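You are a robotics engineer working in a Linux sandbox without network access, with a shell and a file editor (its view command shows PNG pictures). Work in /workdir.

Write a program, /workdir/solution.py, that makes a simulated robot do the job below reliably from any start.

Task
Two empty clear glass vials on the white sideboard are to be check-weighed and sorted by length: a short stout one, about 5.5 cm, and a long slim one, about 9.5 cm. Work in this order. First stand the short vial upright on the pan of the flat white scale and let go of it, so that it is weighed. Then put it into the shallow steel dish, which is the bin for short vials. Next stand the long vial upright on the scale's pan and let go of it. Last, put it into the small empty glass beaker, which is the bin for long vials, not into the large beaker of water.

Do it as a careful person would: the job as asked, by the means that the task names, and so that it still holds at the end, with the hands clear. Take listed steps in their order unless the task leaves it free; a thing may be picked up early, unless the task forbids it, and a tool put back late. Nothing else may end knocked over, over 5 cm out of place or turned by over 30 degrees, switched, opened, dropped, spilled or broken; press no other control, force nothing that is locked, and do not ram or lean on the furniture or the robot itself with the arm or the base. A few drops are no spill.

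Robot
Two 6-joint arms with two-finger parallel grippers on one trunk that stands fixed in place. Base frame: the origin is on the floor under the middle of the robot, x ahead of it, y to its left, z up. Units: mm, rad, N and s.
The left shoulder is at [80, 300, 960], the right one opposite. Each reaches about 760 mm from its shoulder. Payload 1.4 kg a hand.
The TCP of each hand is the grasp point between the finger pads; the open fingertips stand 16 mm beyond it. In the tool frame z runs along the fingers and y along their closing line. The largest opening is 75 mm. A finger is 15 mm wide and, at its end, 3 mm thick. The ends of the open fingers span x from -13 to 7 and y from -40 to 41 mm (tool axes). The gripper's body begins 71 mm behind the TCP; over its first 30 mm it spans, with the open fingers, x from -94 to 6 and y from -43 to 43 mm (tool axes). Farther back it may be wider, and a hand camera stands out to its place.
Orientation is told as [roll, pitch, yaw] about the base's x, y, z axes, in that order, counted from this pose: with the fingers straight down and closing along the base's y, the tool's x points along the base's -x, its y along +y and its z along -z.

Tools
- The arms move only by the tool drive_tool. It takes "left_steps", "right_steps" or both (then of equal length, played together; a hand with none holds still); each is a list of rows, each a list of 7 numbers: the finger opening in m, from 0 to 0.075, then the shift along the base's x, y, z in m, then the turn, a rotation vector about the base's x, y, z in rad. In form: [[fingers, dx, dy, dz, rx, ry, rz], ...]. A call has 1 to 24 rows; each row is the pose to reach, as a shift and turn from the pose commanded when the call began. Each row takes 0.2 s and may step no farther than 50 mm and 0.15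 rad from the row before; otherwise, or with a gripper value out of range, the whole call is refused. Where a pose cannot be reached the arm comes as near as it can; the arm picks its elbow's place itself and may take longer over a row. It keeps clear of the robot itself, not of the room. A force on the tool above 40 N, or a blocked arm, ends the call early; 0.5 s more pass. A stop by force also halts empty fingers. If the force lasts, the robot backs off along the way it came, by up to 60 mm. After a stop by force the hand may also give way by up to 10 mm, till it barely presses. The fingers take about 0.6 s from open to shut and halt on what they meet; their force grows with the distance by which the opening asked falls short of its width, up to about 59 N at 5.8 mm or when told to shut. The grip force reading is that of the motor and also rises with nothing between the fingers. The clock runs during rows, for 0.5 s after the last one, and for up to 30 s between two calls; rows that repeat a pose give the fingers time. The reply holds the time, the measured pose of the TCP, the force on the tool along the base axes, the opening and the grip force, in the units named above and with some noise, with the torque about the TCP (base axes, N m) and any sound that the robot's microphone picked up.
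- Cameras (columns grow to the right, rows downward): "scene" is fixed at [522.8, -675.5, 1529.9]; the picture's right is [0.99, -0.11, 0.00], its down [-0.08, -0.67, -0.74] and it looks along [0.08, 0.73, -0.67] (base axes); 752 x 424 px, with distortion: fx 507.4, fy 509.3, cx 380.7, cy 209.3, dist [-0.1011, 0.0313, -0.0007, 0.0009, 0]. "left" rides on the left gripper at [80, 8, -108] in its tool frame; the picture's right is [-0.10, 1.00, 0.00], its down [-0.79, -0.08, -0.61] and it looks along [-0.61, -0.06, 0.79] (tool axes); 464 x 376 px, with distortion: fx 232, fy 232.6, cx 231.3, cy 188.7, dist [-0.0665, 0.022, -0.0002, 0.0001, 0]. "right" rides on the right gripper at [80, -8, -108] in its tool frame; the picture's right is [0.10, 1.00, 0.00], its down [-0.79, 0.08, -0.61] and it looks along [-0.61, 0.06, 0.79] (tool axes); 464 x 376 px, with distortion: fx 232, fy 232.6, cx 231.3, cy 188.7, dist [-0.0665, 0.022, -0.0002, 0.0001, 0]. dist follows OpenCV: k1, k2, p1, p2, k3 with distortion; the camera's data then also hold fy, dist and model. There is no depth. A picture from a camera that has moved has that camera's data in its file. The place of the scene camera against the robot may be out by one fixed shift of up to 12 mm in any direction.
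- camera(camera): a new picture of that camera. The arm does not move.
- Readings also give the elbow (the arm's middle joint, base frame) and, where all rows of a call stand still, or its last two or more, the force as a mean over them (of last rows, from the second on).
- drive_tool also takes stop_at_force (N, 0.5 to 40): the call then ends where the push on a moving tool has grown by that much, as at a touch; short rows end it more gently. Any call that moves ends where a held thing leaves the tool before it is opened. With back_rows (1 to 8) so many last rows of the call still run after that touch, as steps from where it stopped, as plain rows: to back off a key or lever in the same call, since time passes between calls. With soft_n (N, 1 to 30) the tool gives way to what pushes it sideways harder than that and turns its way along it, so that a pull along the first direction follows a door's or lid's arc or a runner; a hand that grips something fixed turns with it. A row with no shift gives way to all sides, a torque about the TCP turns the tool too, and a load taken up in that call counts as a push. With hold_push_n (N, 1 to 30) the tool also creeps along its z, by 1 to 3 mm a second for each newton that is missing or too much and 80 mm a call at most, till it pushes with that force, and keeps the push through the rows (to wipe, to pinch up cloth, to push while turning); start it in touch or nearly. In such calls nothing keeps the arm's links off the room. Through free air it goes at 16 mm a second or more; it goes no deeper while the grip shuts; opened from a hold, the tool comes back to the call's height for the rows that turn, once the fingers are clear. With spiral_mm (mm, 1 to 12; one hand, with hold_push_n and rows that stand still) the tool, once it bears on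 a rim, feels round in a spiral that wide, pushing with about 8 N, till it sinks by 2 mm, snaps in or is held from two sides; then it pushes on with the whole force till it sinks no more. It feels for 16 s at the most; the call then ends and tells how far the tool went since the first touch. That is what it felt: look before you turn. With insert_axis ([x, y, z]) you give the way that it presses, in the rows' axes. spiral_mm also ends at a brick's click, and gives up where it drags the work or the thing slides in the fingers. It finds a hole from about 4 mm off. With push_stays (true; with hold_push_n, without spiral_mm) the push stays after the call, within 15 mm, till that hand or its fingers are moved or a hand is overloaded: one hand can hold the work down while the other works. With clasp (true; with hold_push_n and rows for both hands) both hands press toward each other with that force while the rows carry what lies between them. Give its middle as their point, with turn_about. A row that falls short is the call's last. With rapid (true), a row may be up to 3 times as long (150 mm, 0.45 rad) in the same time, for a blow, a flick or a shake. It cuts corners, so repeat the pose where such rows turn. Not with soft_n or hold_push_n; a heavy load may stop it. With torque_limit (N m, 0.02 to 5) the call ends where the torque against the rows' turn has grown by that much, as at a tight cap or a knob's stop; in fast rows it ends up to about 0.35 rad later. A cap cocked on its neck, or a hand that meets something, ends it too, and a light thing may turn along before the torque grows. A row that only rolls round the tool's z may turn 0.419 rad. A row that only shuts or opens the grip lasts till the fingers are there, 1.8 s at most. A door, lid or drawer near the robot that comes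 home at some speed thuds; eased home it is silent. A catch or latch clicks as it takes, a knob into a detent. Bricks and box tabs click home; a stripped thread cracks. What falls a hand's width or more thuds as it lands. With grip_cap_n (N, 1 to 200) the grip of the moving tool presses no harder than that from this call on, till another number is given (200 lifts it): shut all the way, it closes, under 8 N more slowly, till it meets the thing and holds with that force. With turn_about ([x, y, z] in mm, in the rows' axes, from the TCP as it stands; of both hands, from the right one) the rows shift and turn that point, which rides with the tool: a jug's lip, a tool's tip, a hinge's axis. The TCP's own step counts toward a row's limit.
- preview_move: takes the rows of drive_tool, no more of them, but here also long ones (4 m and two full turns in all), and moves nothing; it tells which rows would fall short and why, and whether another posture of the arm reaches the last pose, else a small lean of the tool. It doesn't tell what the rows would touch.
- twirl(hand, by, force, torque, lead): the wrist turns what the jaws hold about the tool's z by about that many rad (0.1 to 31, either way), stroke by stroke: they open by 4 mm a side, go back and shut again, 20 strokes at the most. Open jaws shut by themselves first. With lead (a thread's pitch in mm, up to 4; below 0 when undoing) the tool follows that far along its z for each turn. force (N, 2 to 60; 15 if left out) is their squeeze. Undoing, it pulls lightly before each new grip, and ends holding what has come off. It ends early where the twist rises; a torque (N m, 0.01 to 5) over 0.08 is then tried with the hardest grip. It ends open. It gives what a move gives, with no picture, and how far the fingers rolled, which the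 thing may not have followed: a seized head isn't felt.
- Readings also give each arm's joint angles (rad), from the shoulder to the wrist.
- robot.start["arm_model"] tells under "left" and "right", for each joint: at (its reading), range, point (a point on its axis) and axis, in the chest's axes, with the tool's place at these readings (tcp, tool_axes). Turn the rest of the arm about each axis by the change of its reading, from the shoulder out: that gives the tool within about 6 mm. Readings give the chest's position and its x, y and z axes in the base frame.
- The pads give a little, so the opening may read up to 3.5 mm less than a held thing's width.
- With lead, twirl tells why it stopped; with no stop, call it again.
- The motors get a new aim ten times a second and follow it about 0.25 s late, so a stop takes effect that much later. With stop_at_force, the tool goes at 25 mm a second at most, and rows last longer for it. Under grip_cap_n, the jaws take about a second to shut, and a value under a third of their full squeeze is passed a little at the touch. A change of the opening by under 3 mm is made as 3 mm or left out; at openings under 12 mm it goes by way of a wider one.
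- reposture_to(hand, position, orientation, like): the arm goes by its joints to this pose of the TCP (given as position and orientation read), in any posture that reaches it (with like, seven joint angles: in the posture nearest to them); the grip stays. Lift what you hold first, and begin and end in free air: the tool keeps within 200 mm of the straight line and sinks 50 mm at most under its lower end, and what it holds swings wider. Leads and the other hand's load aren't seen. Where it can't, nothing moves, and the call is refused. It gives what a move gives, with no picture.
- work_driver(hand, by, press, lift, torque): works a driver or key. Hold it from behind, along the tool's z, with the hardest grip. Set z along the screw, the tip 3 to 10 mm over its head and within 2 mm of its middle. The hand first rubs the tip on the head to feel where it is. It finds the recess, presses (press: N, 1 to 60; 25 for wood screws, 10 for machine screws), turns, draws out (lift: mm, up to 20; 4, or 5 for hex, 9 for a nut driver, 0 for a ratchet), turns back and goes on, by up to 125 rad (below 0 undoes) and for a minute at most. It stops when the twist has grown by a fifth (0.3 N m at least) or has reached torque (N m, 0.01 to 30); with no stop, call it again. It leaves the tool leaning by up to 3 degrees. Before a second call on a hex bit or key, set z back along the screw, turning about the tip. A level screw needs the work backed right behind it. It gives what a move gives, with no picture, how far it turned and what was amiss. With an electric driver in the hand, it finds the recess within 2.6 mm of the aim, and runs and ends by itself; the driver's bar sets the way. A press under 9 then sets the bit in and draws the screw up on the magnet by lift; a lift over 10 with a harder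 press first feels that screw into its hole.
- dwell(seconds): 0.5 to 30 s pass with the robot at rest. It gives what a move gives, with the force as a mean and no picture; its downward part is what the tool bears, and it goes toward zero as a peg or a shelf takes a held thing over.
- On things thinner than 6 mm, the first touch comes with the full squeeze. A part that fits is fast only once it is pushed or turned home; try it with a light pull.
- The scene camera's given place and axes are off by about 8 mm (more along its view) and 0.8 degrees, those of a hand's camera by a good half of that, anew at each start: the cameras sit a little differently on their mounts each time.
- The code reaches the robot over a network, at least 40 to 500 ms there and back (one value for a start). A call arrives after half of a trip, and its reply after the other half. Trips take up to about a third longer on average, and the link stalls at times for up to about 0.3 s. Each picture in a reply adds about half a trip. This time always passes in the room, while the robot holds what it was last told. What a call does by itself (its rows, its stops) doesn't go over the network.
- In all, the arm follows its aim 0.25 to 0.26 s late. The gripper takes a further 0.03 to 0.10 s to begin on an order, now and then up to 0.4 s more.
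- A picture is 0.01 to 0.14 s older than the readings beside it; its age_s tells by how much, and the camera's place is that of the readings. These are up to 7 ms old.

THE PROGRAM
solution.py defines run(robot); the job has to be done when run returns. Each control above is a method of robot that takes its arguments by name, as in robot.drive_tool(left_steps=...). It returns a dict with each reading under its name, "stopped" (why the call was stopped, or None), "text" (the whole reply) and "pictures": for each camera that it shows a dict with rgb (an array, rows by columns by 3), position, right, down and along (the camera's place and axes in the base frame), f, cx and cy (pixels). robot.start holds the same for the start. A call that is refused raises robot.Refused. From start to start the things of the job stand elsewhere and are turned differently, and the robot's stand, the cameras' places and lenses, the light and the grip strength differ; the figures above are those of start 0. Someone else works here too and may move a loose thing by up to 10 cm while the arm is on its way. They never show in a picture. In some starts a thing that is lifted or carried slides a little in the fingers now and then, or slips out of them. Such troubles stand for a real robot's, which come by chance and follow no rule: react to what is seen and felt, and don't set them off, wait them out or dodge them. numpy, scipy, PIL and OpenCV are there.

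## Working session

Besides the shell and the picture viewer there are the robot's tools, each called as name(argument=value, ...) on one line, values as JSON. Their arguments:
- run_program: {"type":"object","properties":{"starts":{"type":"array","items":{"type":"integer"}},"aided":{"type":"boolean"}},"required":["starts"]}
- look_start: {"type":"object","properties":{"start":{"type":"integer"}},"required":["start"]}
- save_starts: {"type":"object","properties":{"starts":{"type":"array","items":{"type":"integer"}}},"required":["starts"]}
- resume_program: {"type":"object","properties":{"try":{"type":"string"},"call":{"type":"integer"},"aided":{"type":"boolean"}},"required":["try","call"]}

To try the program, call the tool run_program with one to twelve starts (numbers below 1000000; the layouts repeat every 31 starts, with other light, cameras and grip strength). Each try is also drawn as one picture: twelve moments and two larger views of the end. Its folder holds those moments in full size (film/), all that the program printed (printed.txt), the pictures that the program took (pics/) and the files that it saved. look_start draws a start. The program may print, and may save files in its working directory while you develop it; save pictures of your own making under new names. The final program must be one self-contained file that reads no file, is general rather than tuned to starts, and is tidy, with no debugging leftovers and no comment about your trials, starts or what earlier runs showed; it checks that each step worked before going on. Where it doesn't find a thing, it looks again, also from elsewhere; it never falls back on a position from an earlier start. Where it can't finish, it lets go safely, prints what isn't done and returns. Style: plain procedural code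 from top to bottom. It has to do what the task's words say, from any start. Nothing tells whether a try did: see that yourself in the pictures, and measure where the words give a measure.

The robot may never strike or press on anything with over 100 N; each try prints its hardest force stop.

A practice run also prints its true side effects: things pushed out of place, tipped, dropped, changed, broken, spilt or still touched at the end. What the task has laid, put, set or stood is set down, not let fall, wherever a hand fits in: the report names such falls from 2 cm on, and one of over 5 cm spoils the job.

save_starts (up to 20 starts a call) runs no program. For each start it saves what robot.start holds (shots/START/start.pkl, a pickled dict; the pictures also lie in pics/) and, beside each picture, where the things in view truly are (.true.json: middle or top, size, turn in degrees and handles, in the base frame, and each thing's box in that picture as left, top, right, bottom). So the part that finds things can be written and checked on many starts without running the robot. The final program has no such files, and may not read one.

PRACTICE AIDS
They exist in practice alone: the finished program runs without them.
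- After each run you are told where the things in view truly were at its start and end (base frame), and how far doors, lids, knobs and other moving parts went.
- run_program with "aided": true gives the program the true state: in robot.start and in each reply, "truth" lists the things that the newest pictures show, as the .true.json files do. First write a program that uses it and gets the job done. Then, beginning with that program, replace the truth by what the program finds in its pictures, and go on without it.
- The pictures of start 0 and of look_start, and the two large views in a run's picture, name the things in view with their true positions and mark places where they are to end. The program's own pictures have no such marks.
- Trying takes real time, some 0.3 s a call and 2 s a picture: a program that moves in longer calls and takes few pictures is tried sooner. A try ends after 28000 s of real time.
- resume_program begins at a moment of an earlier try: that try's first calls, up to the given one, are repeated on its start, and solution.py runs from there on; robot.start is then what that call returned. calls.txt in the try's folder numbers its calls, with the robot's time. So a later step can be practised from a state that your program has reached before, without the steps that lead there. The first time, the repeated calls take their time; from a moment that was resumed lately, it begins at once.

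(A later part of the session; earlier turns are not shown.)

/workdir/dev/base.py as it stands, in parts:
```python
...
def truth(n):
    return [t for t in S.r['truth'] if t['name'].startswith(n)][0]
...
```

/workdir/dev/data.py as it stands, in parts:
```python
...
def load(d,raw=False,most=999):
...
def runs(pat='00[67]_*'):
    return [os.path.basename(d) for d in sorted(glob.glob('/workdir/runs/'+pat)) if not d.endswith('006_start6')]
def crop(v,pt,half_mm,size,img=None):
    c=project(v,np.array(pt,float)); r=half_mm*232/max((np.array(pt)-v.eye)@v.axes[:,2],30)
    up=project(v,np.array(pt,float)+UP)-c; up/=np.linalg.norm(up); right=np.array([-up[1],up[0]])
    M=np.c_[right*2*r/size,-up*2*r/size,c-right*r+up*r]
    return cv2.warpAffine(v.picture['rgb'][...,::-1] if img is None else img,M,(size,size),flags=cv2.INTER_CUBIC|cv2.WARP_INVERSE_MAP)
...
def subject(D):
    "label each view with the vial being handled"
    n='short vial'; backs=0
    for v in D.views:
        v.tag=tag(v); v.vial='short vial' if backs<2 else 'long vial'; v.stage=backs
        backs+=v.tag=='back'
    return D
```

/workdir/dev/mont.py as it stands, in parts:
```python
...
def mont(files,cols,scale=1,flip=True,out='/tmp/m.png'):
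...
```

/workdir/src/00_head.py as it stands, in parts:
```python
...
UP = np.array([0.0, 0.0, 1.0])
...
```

```bash
cd /workdir && cat src/40_plan.py; cat dev/aid.py
```

```text
# ---------------------------------------------------------------- planning

def prisms(job, skip=()):
    """What stands in the room, in rows of x, y, yaw, half length, half width, rounding, top, hollow."""
    rows = [[job.front + TABLE_DEPTH / 2, 0, 0, TABLE_DEPTH / 2, 2000, 0, TABLE_Z, 0],
            [job.front + TABLE_DEPTH + 505, 0, 0, 500, 2000, 0, 3000, 0]]
    for name, place in job.things.items():
        if name not in skip:
            *outline, top = SHAPES[name.rstrip(" 0123456789")]
            rows.append([*place, *outline, top + job.floors.get(name, TABLE_Z) - TABLE_Z, name == "dish"])
    return np.array(rows, float)


def outline_gap(points, prism):
    """Level distance from points to a prism's outline, below 0 inside."""
    x, y, yaw, half_length, half_width, rounding = prism[:6]
    dx, dy = points[..., 0] - x, points[..., 1] - y
    along = abs(dx * np.cos(yaw) + dy * np.sin(yaw)) - half_length
    across = abs(dy * np.cos(yaw) - dx * np.sin(yaw)) - half_width
    return (np.hypot(np.maximum(along, 0), np.maximum(across, 0))
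            + np.minimum(np.maximum(along, across), 0) - rounding)


def clearance(positions, axes, spheres, room):
    """The least distance from spheres that ride on the tool to the room, for each pose."""
    points = np.float32(positions[..., None, :] + spheres[..., :3] @ np.swapaxes(axes, -1, -2))
    least = np.inf
    for prism in np.float32(room):
        level, above = outline_gap(points, prism), points[..., 2] - prism[6]
        if prism[7]:
            level = abs(level + 1.5) - 1.5
        gap = np.hypot(np.maximum(level, 0), np.maximum(above, 0)) + np.minimum(np.maximum(level, above), 0)
        least = np.minimum(least, (gap - spheres[..., 3]).min(-1))
    return least


def hand_spheres(hand, opening):
    """The fingers, the gripper's body and the camera as spheres (x, y, z, radius) in the tool's axes."""
    finger = np.array([[0, 2, 9, 7], [-5, 4, -12, 12], [-10, 6, -35, 17], [-15, 8, -58, 21]]) + [0, opening / 2, 0, 0]
    body = [[-20, -20, -88, 28], [-20, 20, -88, 28], [-43, 0, -130, 36], [-43, 0, -175, 44]]
    camera = [[88, 8 * SIDE[hand], -118, 18], [55, 6 * SIDE[hand], -120, 10], [20, 3 * SIDE[hand], -120, 12]]
    return np.vstack([finger, finger * [1, -1, 1, 1], body, camera])


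def upright_in_tool(pitch):
    return np.stack([-np.sin(pitch), np.zeros(np.shape(pitch)), -np.cos(pitch)], -1)


def vial_spheres(held):
    heights = np.linspace(8, VIALS[held.name].length - 8, 5)
    return np.c_[held.foot + heights[:, None] * upright_in_tool(held.pitch), np.full(5, 14.0)]


def strain(gap, reach):
    """A cost that grows as a pose runs short of room or of reach; over IMPOSSIBLE where it has none."""
    return ((np.maximum(20 - gap, 0) / 5) ** 2 + (np.maximum(22 - reach, 0) / 8) ** 2
            + IMPOSSIBLE * (np.maximum(3 - gap, 0) + np.maximum(2 - reach, 0)))


def other_hand(job, hand):
    """A prism round the other hand."""
    position, axes = true_pose(job, OTHER[hand])
    yaw = np.arctan2(axes[1, 1], axes[0, 1]) - np.pi / 2
    return [*(position - 130 * heading(yaw))[:2], yaw, 100, 0, 55, position[2] + 250, 0]


def pose_strain(job, hand, positions, axes, opening, skip=()):
    gap = clearance(positions, axes, hand_spheres(hand, opening), prisms(job, skip))
    return strain(gap, solve(job, hand, positions, axes)[1])


def pulled_in(job, hand, position, axes, margin=10):
    """The pose, drawn toward the shoulder until it is well in reach."""
    inward = -heading(bearing(arm_foot(hand), position))
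    for _ in range(40):
        if solve(job, hand, position, axes)[1] > margin:
            break
        position = position + 4 * inward
    return position, axes


def travel(job, hand, goal, held=None, step=30.0):
    """Go to a pose by the lowest way that leaves room, then tell whether the tool got there."""
    start, skip = true_pose(job, hand), [held.name] if held else []
    spheres = hand_spheres(hand, job.arms[hand].opening)
    if held:
        spheres = np.vstack([spheres, vial_spheres(held)])
    room = np.vstack([prisms(job, skip), other_hand(job, hand)])
    lowest, routes = min(start[0][2], goal[0][2]), []
    for level in np.arange(lowest, max(lowest + 1, 1080), 20):
        for back in (0, 40):
            vias = [pulled_in(job, hand, np.r_[position[:2], max(level, position[2])]
                              - back * heading(bearing(arm_foot(hand), position)), axes)
                    for position, axes in (start, goal)]
            routes.append([via for via, end in zip(vias, (start, goal))
                           if np.linalg.norm(via[0] - end[0]) > 8] + [goal])

    def cost(route):
        positions, axes = between([start] + route, 10)
        reach = solve(job, hand, positions, axes)[1]
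        gap = clearance(positions, axes, spheres, room)
        return (np.maximum(24 - gap, 0) ** 2 / 20 + 20 * np.maximum(3 - reach, 0) + 1).sum()

    for _ in range(2):
        if move(job, hand, min(routes, key=cost), step):
            break
        start = true_pose(job, hand)
    return np.linalg.norm(true_pose(job, hand)[0] - goal[0]) < 20


def viewpoint(job, hand, point, yaw, distance, slope, aside=0.0, held=None):
    """A free pose, near the wished one, whose camera looks down on a point from below the fingertips."""
    options = grid(distance + np.arange(0, 141, 20), slope + spread(12 * DEG, 4 * DEG),
                   yaw + spread(40 * DEG, 8 * DEG), np.array([17, 22, 27]) * DEG)
    far, down, facing, below = options.T
    axes = tool_axes(CAMERA_LEVEL - down + below, facing + aside)
    eyes = point + far[:, None] * (np.sin(down)[:, None] * UP - np.cos(down)[:, None] * heading(facing))
    positions = eyes - axes @ [80, 8 * SIDE[hand], -108]
    spheres = hand_spheres(hand, job.arms[hand].opening)
    if held:
        spheres = np.vstack([spheres, vial_spheres(held)])
    room = np.vstack([prisms(job, [held.name] if held else []), other_hand(job, hand)])
    cost = strain(clearance(positions, axes, spheres, room) - 10, solve(job, hand, positions, axes)[1])
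    cost += (((options - [distance, slope, yaw, 22 * DEG]) / [50, 8 * DEG, 15 * DEG, 6 * DEG]) ** 2).sum(1)
    return positions[cost.argmin()], axes[cost.argmin()]


def raised_pose(hand, inward, radius=370.0, height=1090.0):
    """A pose high up in front of the shoulder, swung toward the other arm by an angle."""
    yaw = -SIDE[hand] * inward
    return arm_foot(hand) + radius * heading(yaw) + height * UP, tool_axes(23 * DEG, yaw)


def stances(job, hand, target, name):
    """Ways to stand a hand by a vial's foot, in rows of x, y, z, lean, yaw, opening and cost."""
    leans, drops = [0], [0]
    x, y, yaw = job.things["scale" if target == "pan" else target]
    if target == "pan":
        offsets = grid(spread(36, 18), spread(40, 20), [0])
        centre, slack = np.array([x, y, PAN_Z]) + PAN_AHEAD * heading(yaw), 22
    elif target == "dish":
        offsets, leans = grid(spread(36, 18), spread(16, 16), [0]), [0, -5, -10]
        centre, slack = np.array([x, y, DISH_FLOOR_Z]), 18
    elif target == "beaker":
        offsets, leans, drops = np.zeros((1, 3)), [0, 4, 8, 12, 16], [0, 3, 7, 11]
        centre, slack = np.array([x, y, BEAKER_FLOOR_Z]), 1
    else:
        offsets, centre, slack = np.zeros((1, 3)), np.array([x, y, job.floors[name]]), 1
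    rows = []
    openings = [34] if target == "beaker" else [52, WIDE_OPEN]
    for spot, lean, drop, veer, opening in grid(range(len(offsets)), leans, drops, spread(40, 10), openings):
        offset = offsets[int(spot)]
        foot = centre + offset[0] * heading(yaw) + offset[1] * heading(yaw + np.pi / 2) + drop * UP
        facing = bearing(arm_foot(hand), foot) + veer * DEG
        if target == "beaker":
            foot = foot + (30 - drop / 2) * np.tan(lean * DEG) * heading(facing)
        cost = (offset @ offset / slack ** 2 + (lean / 5) ** 2 + (drop / 4) ** 2 + (veer / 25) ** 2
                + (opening < WIDE_OPEN) * (1 if target == name else -0.5))
        rows.append([*foot, lean * DEG, facing, opening, cost])
    return np.array(rows)


def stance_pose(stance, pitch, foot_in_tool):
    axes = tool_axes(pitch + stance[..., 3], stance[..., 4])
    return stance[..., :3] - (axes @ foot_in_tool[..., None])[..., 0], axes


def way_up(stance):
    """The direction of a vial's axis in a stance."""
    return np.cos(stance[..., 3:4]) * UP - np.sin(stance[..., 3:4]) * heading(stance[..., 4])


def way_back(stance):
    """From a vial to where the open hand stands clear of it and sees it between the fingers."""
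    return -STAND_OFF * heading(stance[..., 4]) + 20 * UP


def stance_costs(job, hand, target, name, pitches, feet_in_tool):
    """The stances at a target, and what each costs for each of the ways to hold the vial."""
    table = stances(job, hand, target, name)
    rise = BEAKER_RIM_Z + 8 - table[:, 2:3] if target == "beaker" else np.full((len(table), 1), 24.0)
    costs = np.zeros((len(table), len(pitches)))
    for opening in np.unique(table[:, 5]):
        rows = table[:, 5] == opening
        stance = table[rows, None]
        position, axes = stance_pose(stance, pitches, feet_in_tool)
        shifts = (0, way_back(stance) / 2, way_back(stance), rise[rows, None] * way_up(stance))
        skip = [name, "beaker"] if target == "beaker" else [name]
        costs[rows] = stance[..., 6] + np.max(
            [pose_strain(job, hand, position + shift, axes, opening, skip) for shift in shifts], 0)
        if target == "beaker":
            costs[rows] += IMPOSSIBLE * np.maximum(BEAKER_RIM_Z + 7 - position[..., 2], 0)
    return table, costs


def plan_transfer(job, name, target, hands=HANDS, spot_costs=None):
    """The hand, stance, pitch and grip height that best suit both taking a vial and its target."""
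    grips = VIALS[name].grips
    pitches, heights = grid(np.arange(38, 71, 4) * DEG, grips).T
    feet = -heights[:, None] * upright_in_tool(pitches)
    liking = ((pitches / DEG - 44) / 14) ** 2 + (heights - grips[0]) / 4
    plans = []
    for hand in hands:
        table, taking = stance_costs(job, hand, name, name, pitches, feet)
        onward, setting = stance_costs(job, hand, target, name, pitches, feet)
        if spot_costs:
            setting = setting + spot_costs(onward)[:, None]
        total = taking.min(0) + setting.min(0) + liking
        best = total.argmin()
        plans.append(SimpleNamespace(cost=total[best], hand=hand, stance=table[taking[:, best].argmin()],
                                     pitch=pitches[best], foot=feet[best]))
    return min(plans, key=lambda plan: plan.cost)


def onward_costs(job, name, bin_name):
    """A function that tells, for stances on the pan, how hard it is to take the vial from there to its bin."""
    pitches, heights = grid(np.arange(38, 71, 4) * DEG, VIALS[name].grips).T
    feet = -heights[:, None] * upright_in_tool(pitches)
    costs = {}
    for hand in HANDS:
        table, taking = stance_costs(job, hand, "pan", name, pitches, feet)
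        total = (taking + stance_costs(job, hand, bin_name, name, pitches, feet)[1].min(0)).min(1)
        for stance, cost in zip(table, total):
            costs[tuple(stance[:2])] = min(cost, costs.get(tuple(stance[:2]), np.inf))
    spots, values = np.array(list(costs)), np.array(list(costs.values()))
    return lambda table: values[np.linalg.norm(table[:, None, :2] - spots, axis=2).argmin(1)]
NAMES={'short vial':'short glass vial','long vial':'slim glass vial','dish':'steel dish','beaker':'small beaker','scale':'kitchen scale'}
def tr(job,n):
    for t in job.robot.truth:
        if t['name']==NAMES[n]: job.seen[n]=t
    return job.seen[n]
def sync(job,skip=()):
    moved=0
    for n in NAMES:
        if n in skip: continue
        t=tr(job,n); new=np.r_[t['centre'][:2],(t['yaw']+(90 if n=='scale' else 0))*DEG]
        if n in job.things and np.hypot(*(new-job.things[n])[:2])>8: note(job,'MOVED',n,job.things[n][:2],new[:2]); moved=1
        job.things[n]=new
    return moved
def rel(job,hand,n,tag):
    t=tr(job,n); p,R=true_pose(job,hand)
    note(job,tag,n,'foot',t['foot_top_z'][0],'tilt',t['tilt'],'yaw',t['yaw'],'in tool',(np.array(t['centre'])-p)@R,'w',job.reading[hand+'_grip_width'])
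    return t
def park(job,hand):
    goal=raised_pose(hand,-10*DEG,340,1020)
    if np.linalg.norm(true_pose(job,hand)[0]-goal[0])>25: travel(job,hand,goal,step=40)
def lower(job,hand,pose,name):
    move(job,hand,[(pose[0]+7*UP,pose[1])],12); settle(job,hand,(pose[0]+7*UP,pose[1]),2.5)
    stalls=0; zs=[]
    for _ in range(10):
        z=true_pose(job,hand)[0][2]
        move(job,hand,[(np.r_[pose[0][:2],z-3.5],pose[1])])
        z2=true_pose(job,hand)[0][2]; zs.append((round(float(z2-pose[0][2]),1),tr(job,name)['foot_top_z'][0]))
        stalls=stalls+1 if z-z2<1.2 else 0
        if stalls>=(2 if z2<pose[0][2]+2 else 3): break
    note(job,'lower',zs)
def transfer(job,name,target,bin_name):
    vial=VIALS[name]
    for attempt in range(4):
        sync(job)
        if tr(job,name)['tilt']>20: return False
        sc=onward_costs(job,name,bin_name) if target=='pan' else None
        plan=plan_transfer(job,name,target,spot_costs=sc); hand=plan.hand; st=plan.stance
        park(job,OTHER[hand]); job.arms[hand].opening=st[5]
        travel(job,hand,viewpoint(job,hand,st[:3]+vial.length/2*UP,st[4],220,42*DEG)); look(job,hand)
        if sync(job): continue
        p,R=stance_pose(st,plan.pitch,plan.foot)
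        travel(job,hand,(p+way_back(st),R)); look(job,hand)
        if sync(job): continue
        move(job,hand,[(p,R)],15); e=np.linalg.norm(true_pose(job,hand)[0]-p); note(job,'first err',e,'then',settle(job,hand,(p,R))); look(job,hand); rel(job,hand,name,'open')
        w=set_fingers(job,hand,0,3,grip_cap_n=GRIP_FORCE); look(job,hand); t=rel(job,hand,name,'shut')
        held=SimpleNamespace(name=name,pitch=plan.pitch,foot=plan.foot)
        c0=(np.array(t['centre'])-true_pose(job,hand)[0])@true_pose(job,hand)[1]
        def update(tag):
            t=rel(job,hand,name,tag); c=(np.array(t['centre'])-true_pose(job,hand)[0])@true_pose(job,hand)[1]
            u=upright_in_tool(plan.pitch); held.foot=plan.foot+u*((c-c0)@u)
            return job.reading[hand+'_grip_width']>10 and np.linalg.norm(c-c0)<45
        move(job,hand,[(p+24*UP,R)],12); look(job,hand)
        if update('lifted'): break
        set_fingers(job,hand,st[5]); move(job,hand,[(p+way_back(st)+30*UP,R)]); look(job,hand)
    else: return False
    if target!='pan':
        pt=np.r_[job.things[target][:2],836 if target=='beaker' else 812]
        travel(job,hand,viewpoint(job,hand,pt,bearing(arm_foot(hand),pt),240,32*DEG,20*DEG*-SIDE[hand],held),held,20); look(job,hand)
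        if not update('binlook'): return False
    for k in range(3):
        sync(job,[name])
        tab,c=stance_costs(job,hand,target,name,np.array([held.pitch]),held.foot[None]); st=tab[(c[:,0]+(sc(tab) if sc else 0)).argmin()]
        p,R=stance_pose(st,held.pitch,held.foot); rise=BEAKER_RIM_Z+10-st[2] if target=='beaker' else 24
        travel(job,hand,(p+rise*way_up(st),R),held,20); settle(job,hand,(p+rise*way_up(st),R),3); look(job,hand)
        if not update('above'): return False
        if not sync(job,[name]): break
    if target!='dish':
        o=OTHER[hand]
        travel(job,o,viewpoint(job,o,st[:3]+50*UP,st[4]-SIDE[o]*75*DEG,240,18*DEG),step=40); look(job,o); update('observed')
    p,R=stance_pose(st,held.pitch,held.foot)
    if target=='beaker':
        move(job,hand,[(p+35*way_up(st),R)],10); look(job,hand); update('half')
        move(job,hand,[(p,R)],10); note(job,'err',settle(job,hand,(p,R)))
    else: lower(job,hand,(p,R),name)
    look(job,hand); update('down')
    set_fingers(job,hand,min(st[5],job.reading[hand+'_grip_width']+10)); rel(job,hand,name,'loose')
    set_fingers(job,hand,st[5],1)
    move(job,hand,[(p+way_back(st)+(15*UP if target=='beaker' else 0),R)],15); look(job,hand); t=rel(job,hand,name,'back')
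    job.things[name]=np.r_[t['centre'][:2],0]; job.floors[name]=PAN_Z if target=='pan' else st[2]
    return True
def run(robot):
    job=SimpleNamespace(robot=robot,reading=robot.start,things={},floors={n:TABLE_Z for n in VIALS},seen={},arms={},front=470)
    for h in HANDS: job.arms[h]=SimpleNamespace(twist=np.zeros(3),shift=np.zeros(3),mount=np.zeros(3),aim=read_pose(job,h),way=np.zeros(6),opening=WIDE_OPEN)
    first={h:make_view(job,h,robot.start['pictures'][h]) for h in HANDS}; views=[]; F=[]
    for h in HANDS: move(job,h,[(read_pose(job,h)[0]+[-20,0,70],tool_axes(0.1,0.)),raised_pose(h,4*DEG)],40)
    for h in HANDS:
        a=job.arms[h]; vs=[look(job,h)]; m=calibrate_mount([first[h]]+vs); a.mount=m if m is not None else np.zeros(3)
        a.opening=3.0; move(job,h,[raised_pose(h,30*DEG)],40); vs.append(look(job,h)); move(job,h,[raised_pose(h,-10*DEG,340,1020)],40)
        a.twist,f=rough_twist(vs,a.mount); F.append(f); views+=vs; note(job,'mount',m,'rough',a.twist/DEG,f)
    sync(job); s=job.things['scale']
    job.front,sc=refine_calibration(job,views,np.mean(F),s)
    note(job,'cal',job.front-s[0]+160,sc-s,*[x for h in HANDS for x in (job.arms[h].twist/DEG,job.arms[h].shift)])
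    for h in HANDS: job.arms[h].shift-=[job.front-s[0]+160,(sc-s)[1],4]
    job.things.update({'bottle 0':s+[50,-320,0],'bottle 1':s+[50,-420,0],'cleaner':s+[20,470,0]})
    for name,b in (('short vial','dish'),('long vial','beaker')):
        for target in ('pan',b):
            if not transfer(job,name,target,b): print('failed',name,target); break
    for h in HANDS: park(job,h)
    for h in HANDS:
        move(job,h,[raised_pose(h,20*DEG)],40); look(job,h); park(job,h)
```

```bash
cd /workdir && cat dev/s1.py; echo ------; cat dev/data.py; echo ------; cat dev/rec.py dev/build.py dev/load.py dev/show.py dev/trace.py dev/notes.py; echo -----; cat /tmp/c1.py; echo ----; cat /tmp/c2.py
```

```text
exec(open('/workdir/dev/data.py').read())
def outline(vial, radius, slope):
    "rows: lateral, height, normal l, normal z, weight"
    rows=[]
    for s in (-1,1):
        zs=np.linspace(8,vial.shoulder-1,10)
        rows+=[[s*radius,z,s,0,1] for z in zs]
        rows+=[[s*radius*f,vial.shoulder+0.5+radius*abs(slope)*np.sqrt(1-f*f),0,1,1.5] for f in (0.7,0.88)]
        rows+=[[s*5,vial.length-d,s,0,1] for d in (1,4)]
        rows+=[[s*2,vial.length+4.5*abs(slope),0,1,1.5]]
        rows+=[[s*radius*0.4,-0.85*radius*slope,0,-1,0.5]]
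    return np.array(rows)
def sight(view,name,foot,half=(14,18),d=1.3,soft=0.06,calm=0.5,ret=False):
    vial=VIALS[name]; to=foot+vial.shoulder*UP-view.eye; rng=np.hypot(*to[:2]); slope=-to[2]/rng
    side=heading(bearing(view.eye,foot)+np.pi/2); B=np.array([side,UP])
    offs=grid(spread(half[0],0.7),spread(half[1],1.0)); best=None
    d=d*np.linalg.norm(to)/160
    for f in (1.02,1.2,1.38):
        o=outline(vial,vial.width/2*f,slope); n=o[:,2:4]*[1,np.hypot(1,slope)]
        px=[project(view,foot+(offs[:,None]+o[:,:2]+k*d*n)@B) for k in (-0.6,1,2.6)]
        a,b,c=[sample(view.light,p) for p in px]; vis=(sample(view.free,px[0])>0.99)&(sample(view.free,px[2])>0.99)
        e=(np.tanh((b-a)/soft)-calm*np.tanh(abs(c-b)/soft))*vis
        s=e@o[:,4]/o[:,4].sum()
        if best is None or s.max()>best[0]: best=(s.max(),offs[s.argmax()],f,o,s)
    return best if ret else best[:3]
if __name__=='__main__':
  cols=[];res=[]
  for d in runs():
    D=subject(load(d)); ims=[]
    for v in D.views:
        if v.tag not in('high','standoff','open','back') or v.truth[v.vial]['tilt']>3: continue
        if v.tag=='back' and v.stage%2: continue
        v=placed(v,D.arms[v.hand].twist,np.zeros(3),D.arms[v.hand].mount); t=v.truth[v.vial]; foot=np.r_[t['centre'][:2],t['foot_top_z'][0]]
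        s,off,f,o,_=sight(v,v.vial,foot,ret=True)
        res.append(dict(run=d,hand=v.hand,tag=v.tag,stage=v.stage,s=s,off=off,f=f,tw=D.arms[v.hand].twist,k=v.k))
        if (v.stage,v.tag) in((0,'high'),(0,'standoff'),(0,'open'),(1,'open'),(2,'high'),(2,'standoff'),(2,'open'),(3,'open')) and len(ims)<8:
            side=heading(bearing(v.eye,foot)+np.pi/2); B=np.array([side,UP]); im=cv2.resize(v.picture['rgb'][...,::-1],None,fx=1,fy=1).copy()
            for p in project(v,foot+(off+o[:,:2])@B): im[int(np.clip(round(p[1]),0,375)),int(np.clip(round(p[0]),0,463))]=(0,0,255)
            ims.append(crop(v,np.array(t['centre'])+off@B,36 if v.stage<2 else 54,96,im))
    while len(ims)<8: ims.append(ims[0]*0)
    cols.append(np.vstack(ims))
    print(d[9:],' '.join('%s%s%d:%.0f,%.0f(%.0f)'%(r['hand'][0],r['tag'][0],r['stage'],*r['off'],r['s']*100) for r in res if r['run']==d and r['tag']!='back'))
  cv2.imwrite('/tmp/m.png',np.hstack(cols)); pickle.dump(res,open('/tmp/res.pkl','wb'))
------
# views with truth from aided logs, cached small
exec(open('/workdir/dev/load.py').read())
import os
TN={'short vial':'short glass vial','long vial':'slim glass vial','dish':'steel dish','beaker':'small beaker','scale':'kitchen scale'}
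def load(d,raw=False,most=999):
    P=pickle.load(open('/workdir/runs/'+d+'/log.pkl','rb')); L=[e for e in P['log'] if e['name']!='note']
    allt={t['name']:t for t in P['start']['truth']}; reading=P['start']; out=[]
    arms={h:SimpleNamespace(hand=h,first_joints=read_joints(SimpleNamespace(reading=P['start']),h),offsets=JOINT_SAG.copy(),mount=np.zeros(3)) for h in HANDS}
    if os.path.exists('/tmp/cal_%s.pkl'%d) and not raw: arms=pickle.load(open('/tmp/cal_%s.pkl'%d,'rb')).arms
    for k,e in enumerate(L):
        allt={**allt,**{t['name']:t for t in e['out'].get('truth') or []}}
        if e['name']=='camera':
            h=e['kw']['camera']
            if h=='scene' or len(out)>=most: continue
            job=SimpleNamespace(reading=reading,arms=arms)
            v=make_view(job,h,e['out']['pictures'][h]); v.hand=h; v.k=k+1; v.run=d; v.reading=reading; v.stack=e['stack']; v.snap=e['job']
            v.truth={n:allt[t] for n,t in TN.items() if t in allt}; v.allt=allt
            out.append(v)
        else: reading=e['out']
    first={h:make_view(SimpleNamespace(reading=P['start'],arms=arms),h,P['start']['pictures'][h]) for h in HANDS}
    return SimpleNamespace(views=out,arms=arms,first=first,name=d)
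def runs(pat='00[67]_*'):
    return [os.path.basename(d) for d in sorted(glob.glob('/workdir/runs/'+pat)) if not d.endswith('006_start6')]
def crop(v,pt,half_mm,size,img=None):
    c=project(v,np.array(pt,float)); r=half_mm*232/max((np.array(pt)-v.eye)@v.axes[:,2],30)
    up=project(v,np.array(pt,float)+UP)-c; up/=np.linalg.norm(up); right=np.array([-up[1],up[0]])
    M=np.c_[right*2*r/size,-up*2*r/size,c-right*r+up*r]
    return cv2.warpAffine(v.picture['rgb'][...,::-1] if img is None else img,M,(size,size),flags=cv2.INTER_CUBIC|cv2.WARP_INVERSE_MAP)
def tag(v):
    "which look of the aided job a view is"
    src=open('/workdir/runs/%s/solution.py'%v.run).read().split('\n')
    fr=[s for s in v.stack if s.startswith('transfer')]
    if not fr: return 'survey'
    l=src[int(fr[0].split(':')[1])-1]
    for key,t in (('220,42','high'),("'open')",'open'),("'shut')",'shut'),('p+24*UP','lifted'),('240,32','binlook'),('rise*way_up','above'),("'observed'",'observed'),("'half'",'half'),("'down'",'down'),("'back'",'back'),('+30*UP','retry'),('p+way_back(st),R','standoff')):
        if key in l: return t
def subject(D):
    "label each view with the vial being handled"
    n='short vial'; backs=0
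    for v in D.views:
        v.tag=tag(v); v.vial='short vial' if backs<2 else 'long vial'; v.stage=backs
        backs+=v.tag=='back'
    return D
------
import pickle as _pk, traceback as _tb
_run = run
class _Rec:
    def __init__(s, robot):
        s.r = robot; s.start = robot.start; s.Refused = robot.Refused; s.log = []; s.all = {t['name']: t for t in robot.start.get('truth') or []}; s.truth = list(s.all.values()); s.job = None
    def __getattr__(s, name):
        def call(**kw):
            import sys
            f = sys._getframe(1); st = []
            while f and f.f_code.co_name != 'run':
                if 'job' in f.f_locals: s.job = f.f_locals['job']
                st.append('%s:%d' % (f.f_code.co_name, f.f_lineno)); f = f.f_back
            out = getattr(s.r, name)(**kw)
            s.all.update({t['name']: t for t in out.get('truth') or []}); s.truth = list(s.all.values())
            j = s.job
            snap = _pk.loads(_pk.dumps({k: v for k, v in vars(j).items() if k in ('arms', 'things', 'floors', 'front')})) if j else None
            s.log.append(dict(name=name, kw=kw, out=dict(out), stack=st[::-1], job=snap))
            return out
        return call
def note(job, *a):
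    job.robot.log.append(dict(name='note', text=' '.join(str(np.round(x, 1)) if isinstance(x, (np.ndarray, float)) else str(x) for x in a)))
def run(robot):
    np.set_printoptions(suppress=True, linewidth=200)
    rec = _Rec(robot)
    try: _run(rec)
    finally: _pk.dump(dict(start=dict(robot.start), log=rec.log), open('log.pkl', 'wb'))
import sys,glob
mode=sys.argv[1] if len(sys.argv)>1 else ''
s='\n\n'.join(open(f).read() for f in sorted(glob.glob('/workdir/src/*.py')))
if mode=='aid': s+='\n\n'+open('/workdir/dev/aid.py').read()
if mode: s+='\n\n'+open('/workdir/dev/rec.py').read()
open('/workdir/solution.py','w').write(s); compile(s,'solution.py','exec')
import glob,sys,pickle,json,time
sys.path.insert(0,'/workdir/dev')
for _f in sorted(glob.glob('/workdir/src/*.py')): exec(compile(open(_f).read(),_f,'exec'))
from mont import mont
np.set_printoptions(suppress=True,linewidth=200,precision=1)
# usage: show.py COLS SCALE rundir:k ...   (k = call index as in trace.py)
import pickle,sys,cv2
sys.path.insert(0,'/workdir/dev')
from mont import mont
ims=[];C={}
for a in sys.argv[3:]:
    d,ks=a.split(':')
    if d not in C: C={d:[e for e in pickle.load(open('/workdir/runs/'+d+'/log.pkl','rb'))['log'] if e['name']!='note']}
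    for k in ks.split(','):
        e=C[d][int(k)-1]; c=e['kw']['camera']; i=e['out']['pictures'][c]['rgb'][...,::-1]
        i=(i[::-1,::-1] if c!='scene' else i).copy(); cv2.putText(i,d.split('start')[1]+':'+k+c[0],(5,15),0,.5,(0,255,255),1); ims.append(i)
mont(ims,int(sys.argv[1]),float(sys.argv[2]))
# usage: trace.py rundir from to  : per-call trace with truth of vials, beaker, dish
import pickle,sys,numpy as np
sys.path.insert(0,'/workdir/dev')
from scipy.spatial.transform import Rotation
d=sys.argv[1]; a=int(sys.argv[2]); b=int(sys.argv[3]); names=sys.argv[4].split(',')
N={'s':'short glass vial','l':'slim glass vial','b':'small beaker','d':'steel dish'}
k=0
for e in pickle.load(open(d+'/log.pkl','rb'))['log']:
    if e['name']=='note':
        if a<=k<=b and len(sys.argv)>5: print('     ',e['text'][:110])
        continue
    k+=1
    if not(a<=k<=b): continue
    o=e['out']
    if e['name']=='camera': print(k,'cam',e['kw']['camera']); continue
    h=[x for x in('left','right') if x+'_steps' in e['kw']]; h=h[0] if h else 'right'
    R=Rotation.from_euler('xyz',o[h+'_orientation']).as_matrix()@np.diag([-1,1,-1])
    tt={t['name']:t for t in o.get('truth',[])}
    print(k,e['stack'][-3].split(':')[0] if len(e['stack'])>2 else '',h[0],'n%d'%len(e['kw'].get(h+'_steps',[])),'t%.0f'%o['time_s'],np.round(o[h+'_position']).astype(int),'pit%.0f'%np.degrees(np.arccos(-R[2,2])),'yaw%.0f'%np.degrees(np.arctan2(R[1,1],R[0,1])-np.pi/2),'w%.1f'%o[h+'_grip_width'],*['%s%s t%d'%(n,[int(x) for x in tt[N[n]]['centre']],tt[N[n]]['tilt']) for n in names if N[n] in tt],(o.get('stopped') or '')[:50])
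import pickle,sys,re
for d in sys.argv[2:]:
    print('==',d)
    for e in pickle.load(open(d+'/log.pkl','rb'))['log']:
        if e['name']=='note':
            if re.search(sys.argv[1],e['text']): print(' ',e['text'])
        elif e['out'].get('stopped') or re.search('out of reach|sound|hear|thud',e['out']['text']): print('  !',e['stack'][-4:-1],e['out'].get('stopped'),[l[:150] for l in e['out']['text'].split('\n') if re.search('reach|sound|hear|thud',l)])
-----
exec(open('/workdir/dev/data.py').read())
for d in runs():
    D=load(d,True,4); t0=time.time(); job=SimpleNamespace(arms=D.arms,things={}); V=[];F=[]
    for h in HANDS:
        vs=[v for v in D.views if v.hand==h]; a=D.arms[h]; a.mount=calibrate_mount([D.first[h],vs[0]]); a.offsets,f=rough_offsets(vs); F.append(f); V+=[placed(v,a.offsets) for v in vs]
    job.front=np.mean(F); s=np.array(V[0].truth['scale']['centre'][:2]); S=[];sc=[]
    G=grid(job.front+np.arange(100,300,3.),np.arange(-300,300,3.),[TABLE_Z])
    for v in V:
        e=sum(match(v,o,G,0.,2.0)[0] for o in outlines('scale'))/2; S.append(np.r_[G[e.argmax(),:2],0]); far=np.hypot(*(G[:,:2]-s).T)>40; sc.append((e.max(),e[far].max()))
    job.things['scale']=np.median(S,0); refine_offsets(job,V,S)
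    print(d[9:].ljust(2),'%.1fs'%(time.time()-t0),*['%s %.2f/%.2f'%((x[:2]-s).round(),*c) for x,c in zip(S,sc)],'-> %.1f'%(job.front-s[0]+160),job.things['scale']/[1,1,DEG]-[*s,0])
    pickle.dump(job,open('/tmp/cal_%s.pkl'%d,'wb'))
----
exec(open('/workdir/dev/data.py').read())
for d in runs():
    D=load(d,False,4); job=pickle.load(open('/tmp/cal_%s.pkl'%d,'rb')); job.floors={}; V=D.views; line=d[9:].ljust(2); t0=time.time()
    s=np.array(V[0].truth['scale']['centre'][:2])
    T={n:(np.array(t['centre'][:2]),t['yaw']) for n,t in V[3].truth.items()}; T['cleaner']=(s+[20,470],0); T['bottle 1']=T['bottle 2']=(s+[50,-370],0)
    for n,step,yaws in(('cleaner',10,[0]),('bottle 1',6,[0]),('bottle 2',6,[0]),('dish',8,np.arange(0,180,10)*DEG),('beaker',5,[0]),('long vial',4,[0]),('short vial',4,[0])):
        k=n.rstrip(' 12'); xs=job.front+np.arange(0,400,step); ys=np.arange(-620,620,step); tk=prisms(job)[2:]
        p,c=search(V,k,xs,ys,TABLE_Z,yaws,tk); job.things[n]=p
        p2,c2=search(V,k,xs,ys,TABLE_Z,yaws[::2],prisms(job)[2:])
        line+=' |%s %s%s %.0f/%.0f'%(n[:2],(p[:2]-T[n][0]).round().astype(int),' %.0f°'%((p[2]/DEG-T[n][1]+90)%180-90) if n=='dish' else '',100*c,100*c2)
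    print(line,'%.0fs'%(time.time()-t0))
```

View /workdir/start0/pics/000_scene.png

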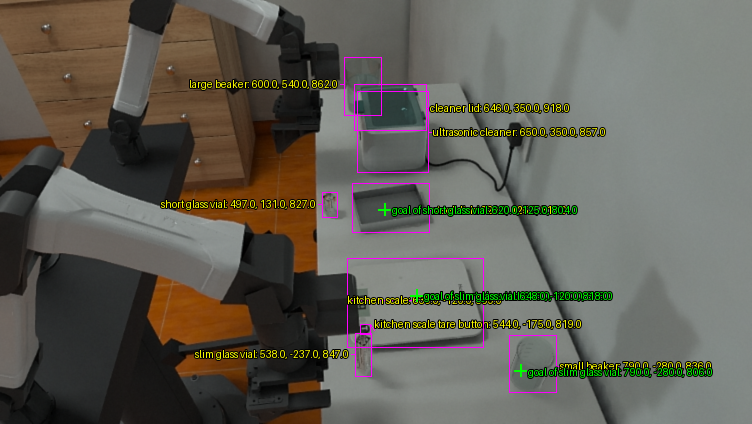

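```bash
cd /workdir && cat > /tmp/t0.py <<'E'
exec(open('/workdir/dev/data.py').read())
D=subject(load('007_start26'))
print([(v.k,v.hand[0],v.tag,v.stage) for v in D.views])
ims=[]
for v in D.views[:4]:
    ims.append(v.picture['rgb'][::-1,::-1,::-1].copy())
D=subject(load('007_start8',most=4))
for v in D.views[:4]:
    ims.append(v.picture['rgb'][::-1,::-1,::-1].copy())
mont(ims,4,1.0)
E
python3 /tmp/t0.py; ls /tmp/cal_*.pkl | wc -l; cat dev/mont.py
```

```text
[(3, 'l', 'survey', 0), (5, 'l', 'survey', 0), (7, 'r', 'survey', 0), (9, 'r', 'survey', 0), (12, 'r', 'high', 0), (14, 'r', 'standoff', 0), (17, 'r', 'open', 0), (19, 'r', 'shut', 0), (21, 'r', 'lifted', 0), (24, 'r', 'above', 0), (26, 'l', 'observed', 0), (35, 'r', 'down', 0), (39, 'r', 'back', 0), (42, 'l', 'high', 1), (44, 'l', 'standoff', 1), (50, 'l', 'open', 1), (52, 'l', 'shut', 1), (54, 'l', 'lifted', 1), (57, 'l', 'retry', 1), (59, 'l', 'high', 1), (61, 'l', 'standoff', 1), (63, 'l', 'open', 1), (65, 'l', 'shut', 1), (67, 'l', 'lifted', 1), (69, 'l', 'binlook', 1), (71, 'l', 'above', 1), (79, 'l', 'down', 1), (83, 'l', 'back', 1), (86, 'r', 'high', 2), (88, 'r', 'standoff', 2), (91, 'r', 'open', 2), (93, 'r', 'shut', 2), (95, 'r', 'lifted', 2), (99, 'r', 'above', 2), (101, 'l', 'observed', 2), (109, 'r', 'down', 2), (113, 'r', 'back', 2), (116, 'r', 'high', 3), (118, 'r', 'standoff', 3), (120, 'r', 'open', 3), (122, 'r', 'shut', 3), (124, 'r', 'lifted', 3), (126, 'r', 'binlook', 3), (129, 'r', 'above', 3), (131, 'l', 'observed', 3), (133, 'r', 'half', 3), (135, 'r', 'down', 3), (139, 'r', 'back', 3), (143, 'l', 'survey', 4), (146, 'r', 'survey', 4)]
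13
import cv2,sys,numpy as np,glob,os
def mont(files,cols,scale=1,flip=True,out='/tmp/m.png'):
    ims=[]
    for f in files:
        i=cv2.imread(f) if isinstance(f,str) else f
        if flip and isinstance(f,str) and 'scene' not in f: i=i[::-1,::-1].copy()
        i=cv2.resize(i,None,fx=scale,fy=scale,interpolation=cv2.INTER_CUBIC if scale>1 else cv2.INTER_AREA)
        if isinstance(f,str): cv2.putText(i,os.path.basename(f)[:-4],(5,15),0,.5,(0,255,255),1)
        ims.append(i)
    H=max(i.shape[0] for i in ims);W=max(i.shape[1] for i in ims)
    ims=[np.pad(i,((0,H-i.shape[0]),(0,W-i.shape[1]),(0,0))) for i in ims]
    while len(ims)%cols: ims.append(np.zeros_like(ims[0]))
    cv2.imwrite(out,np.vstack([np.hstack(ims[k:k+cols]) for k in range(0,len(ims),cols)]))
if __name__=='__main__': mont(sys.argv[3:],int(sys.argv[1]),float(sys.argv[2]))
```

View /tmp/m.png

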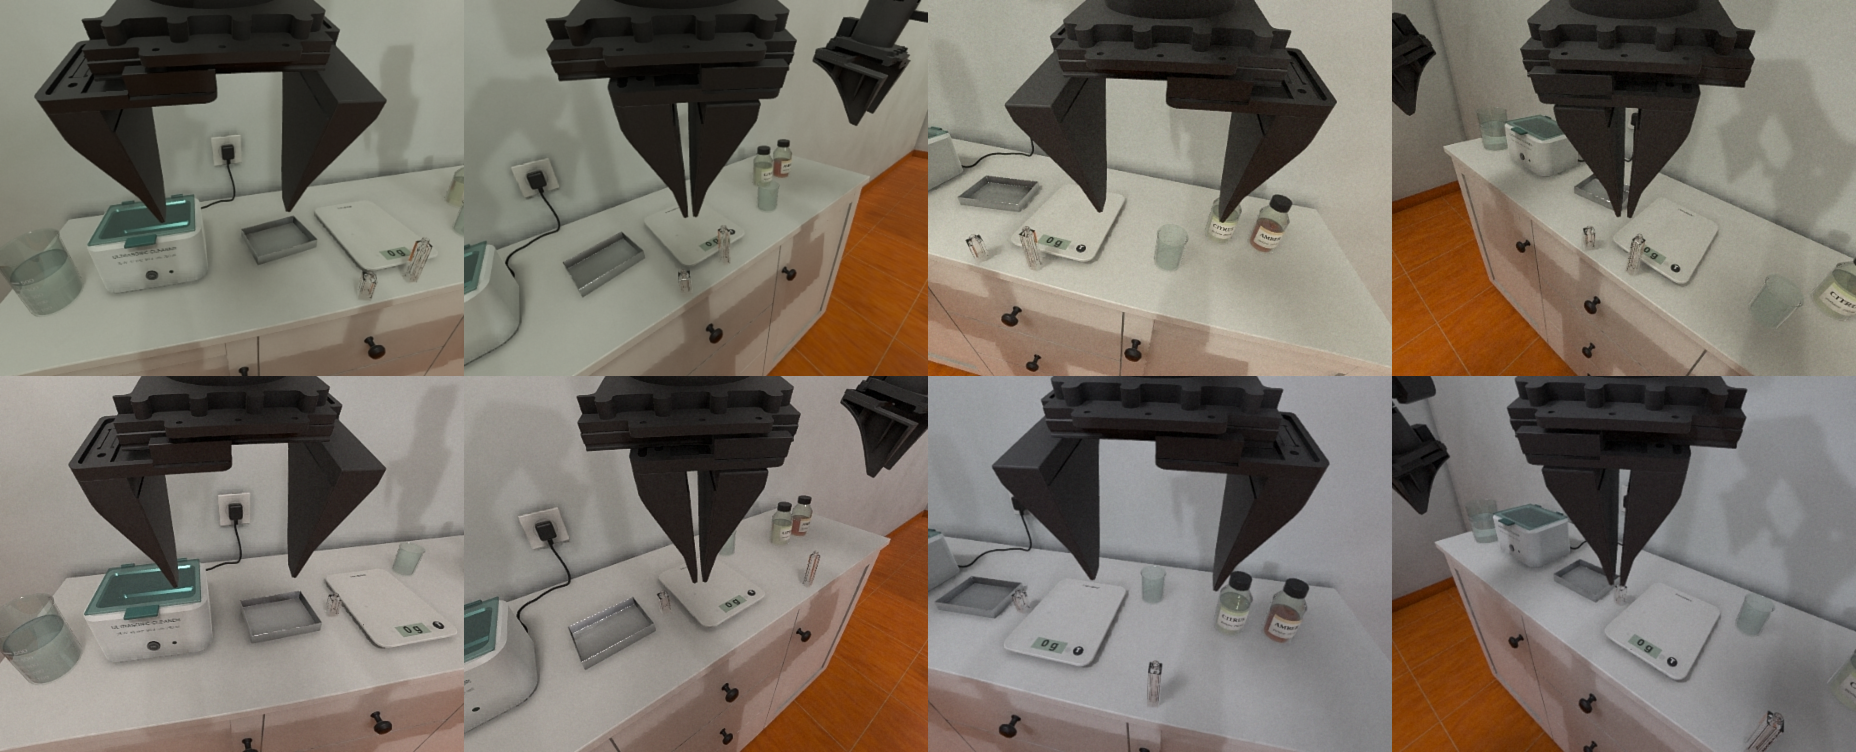

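```bash
cd /workdir && cat > /tmp/t0.py <<'E'
exec(open('/workdir/dev/data.py').read())
rows=[]
for d in runs():
    D=subject(load(d)); ims=[]
    for want in ((0,'observed'),(2,'observed'),(3,'observed'),(2,'above'),(3,'above'),(3,'binlook')):
        vs=[v for v in D.views if (v.stage,v.tag)==want]
        if not vs: ims.append(np.zeros((140,140,3),np.uint8)); continue
        v=vs[-1]; t=v.truth[v.vial]; c=np.array(t['centre'],float)
        if want[1]=='binlook': c=np.array(v.truth['beaker']['centre'],float)
        if want==(3,'observed') or want==(3,'above'): c=c-30*UP
        im=crop(v,c,60 if want[0]==0 else 95,140); cv2.putText(im,'%s %.0f d%.0f'%(d.split('start')[1],t['tilt'],np.linalg.norm(c-v.eye)),(2,10),0,.38,(0,255,255),1); ims.append(im)
    rows.append(np.vstack(ims))
cv2.imwrite('/tmp/m.png',np.hstack(rows))
E
python3 /tmp/t0.py
```

```text
(no output)
```

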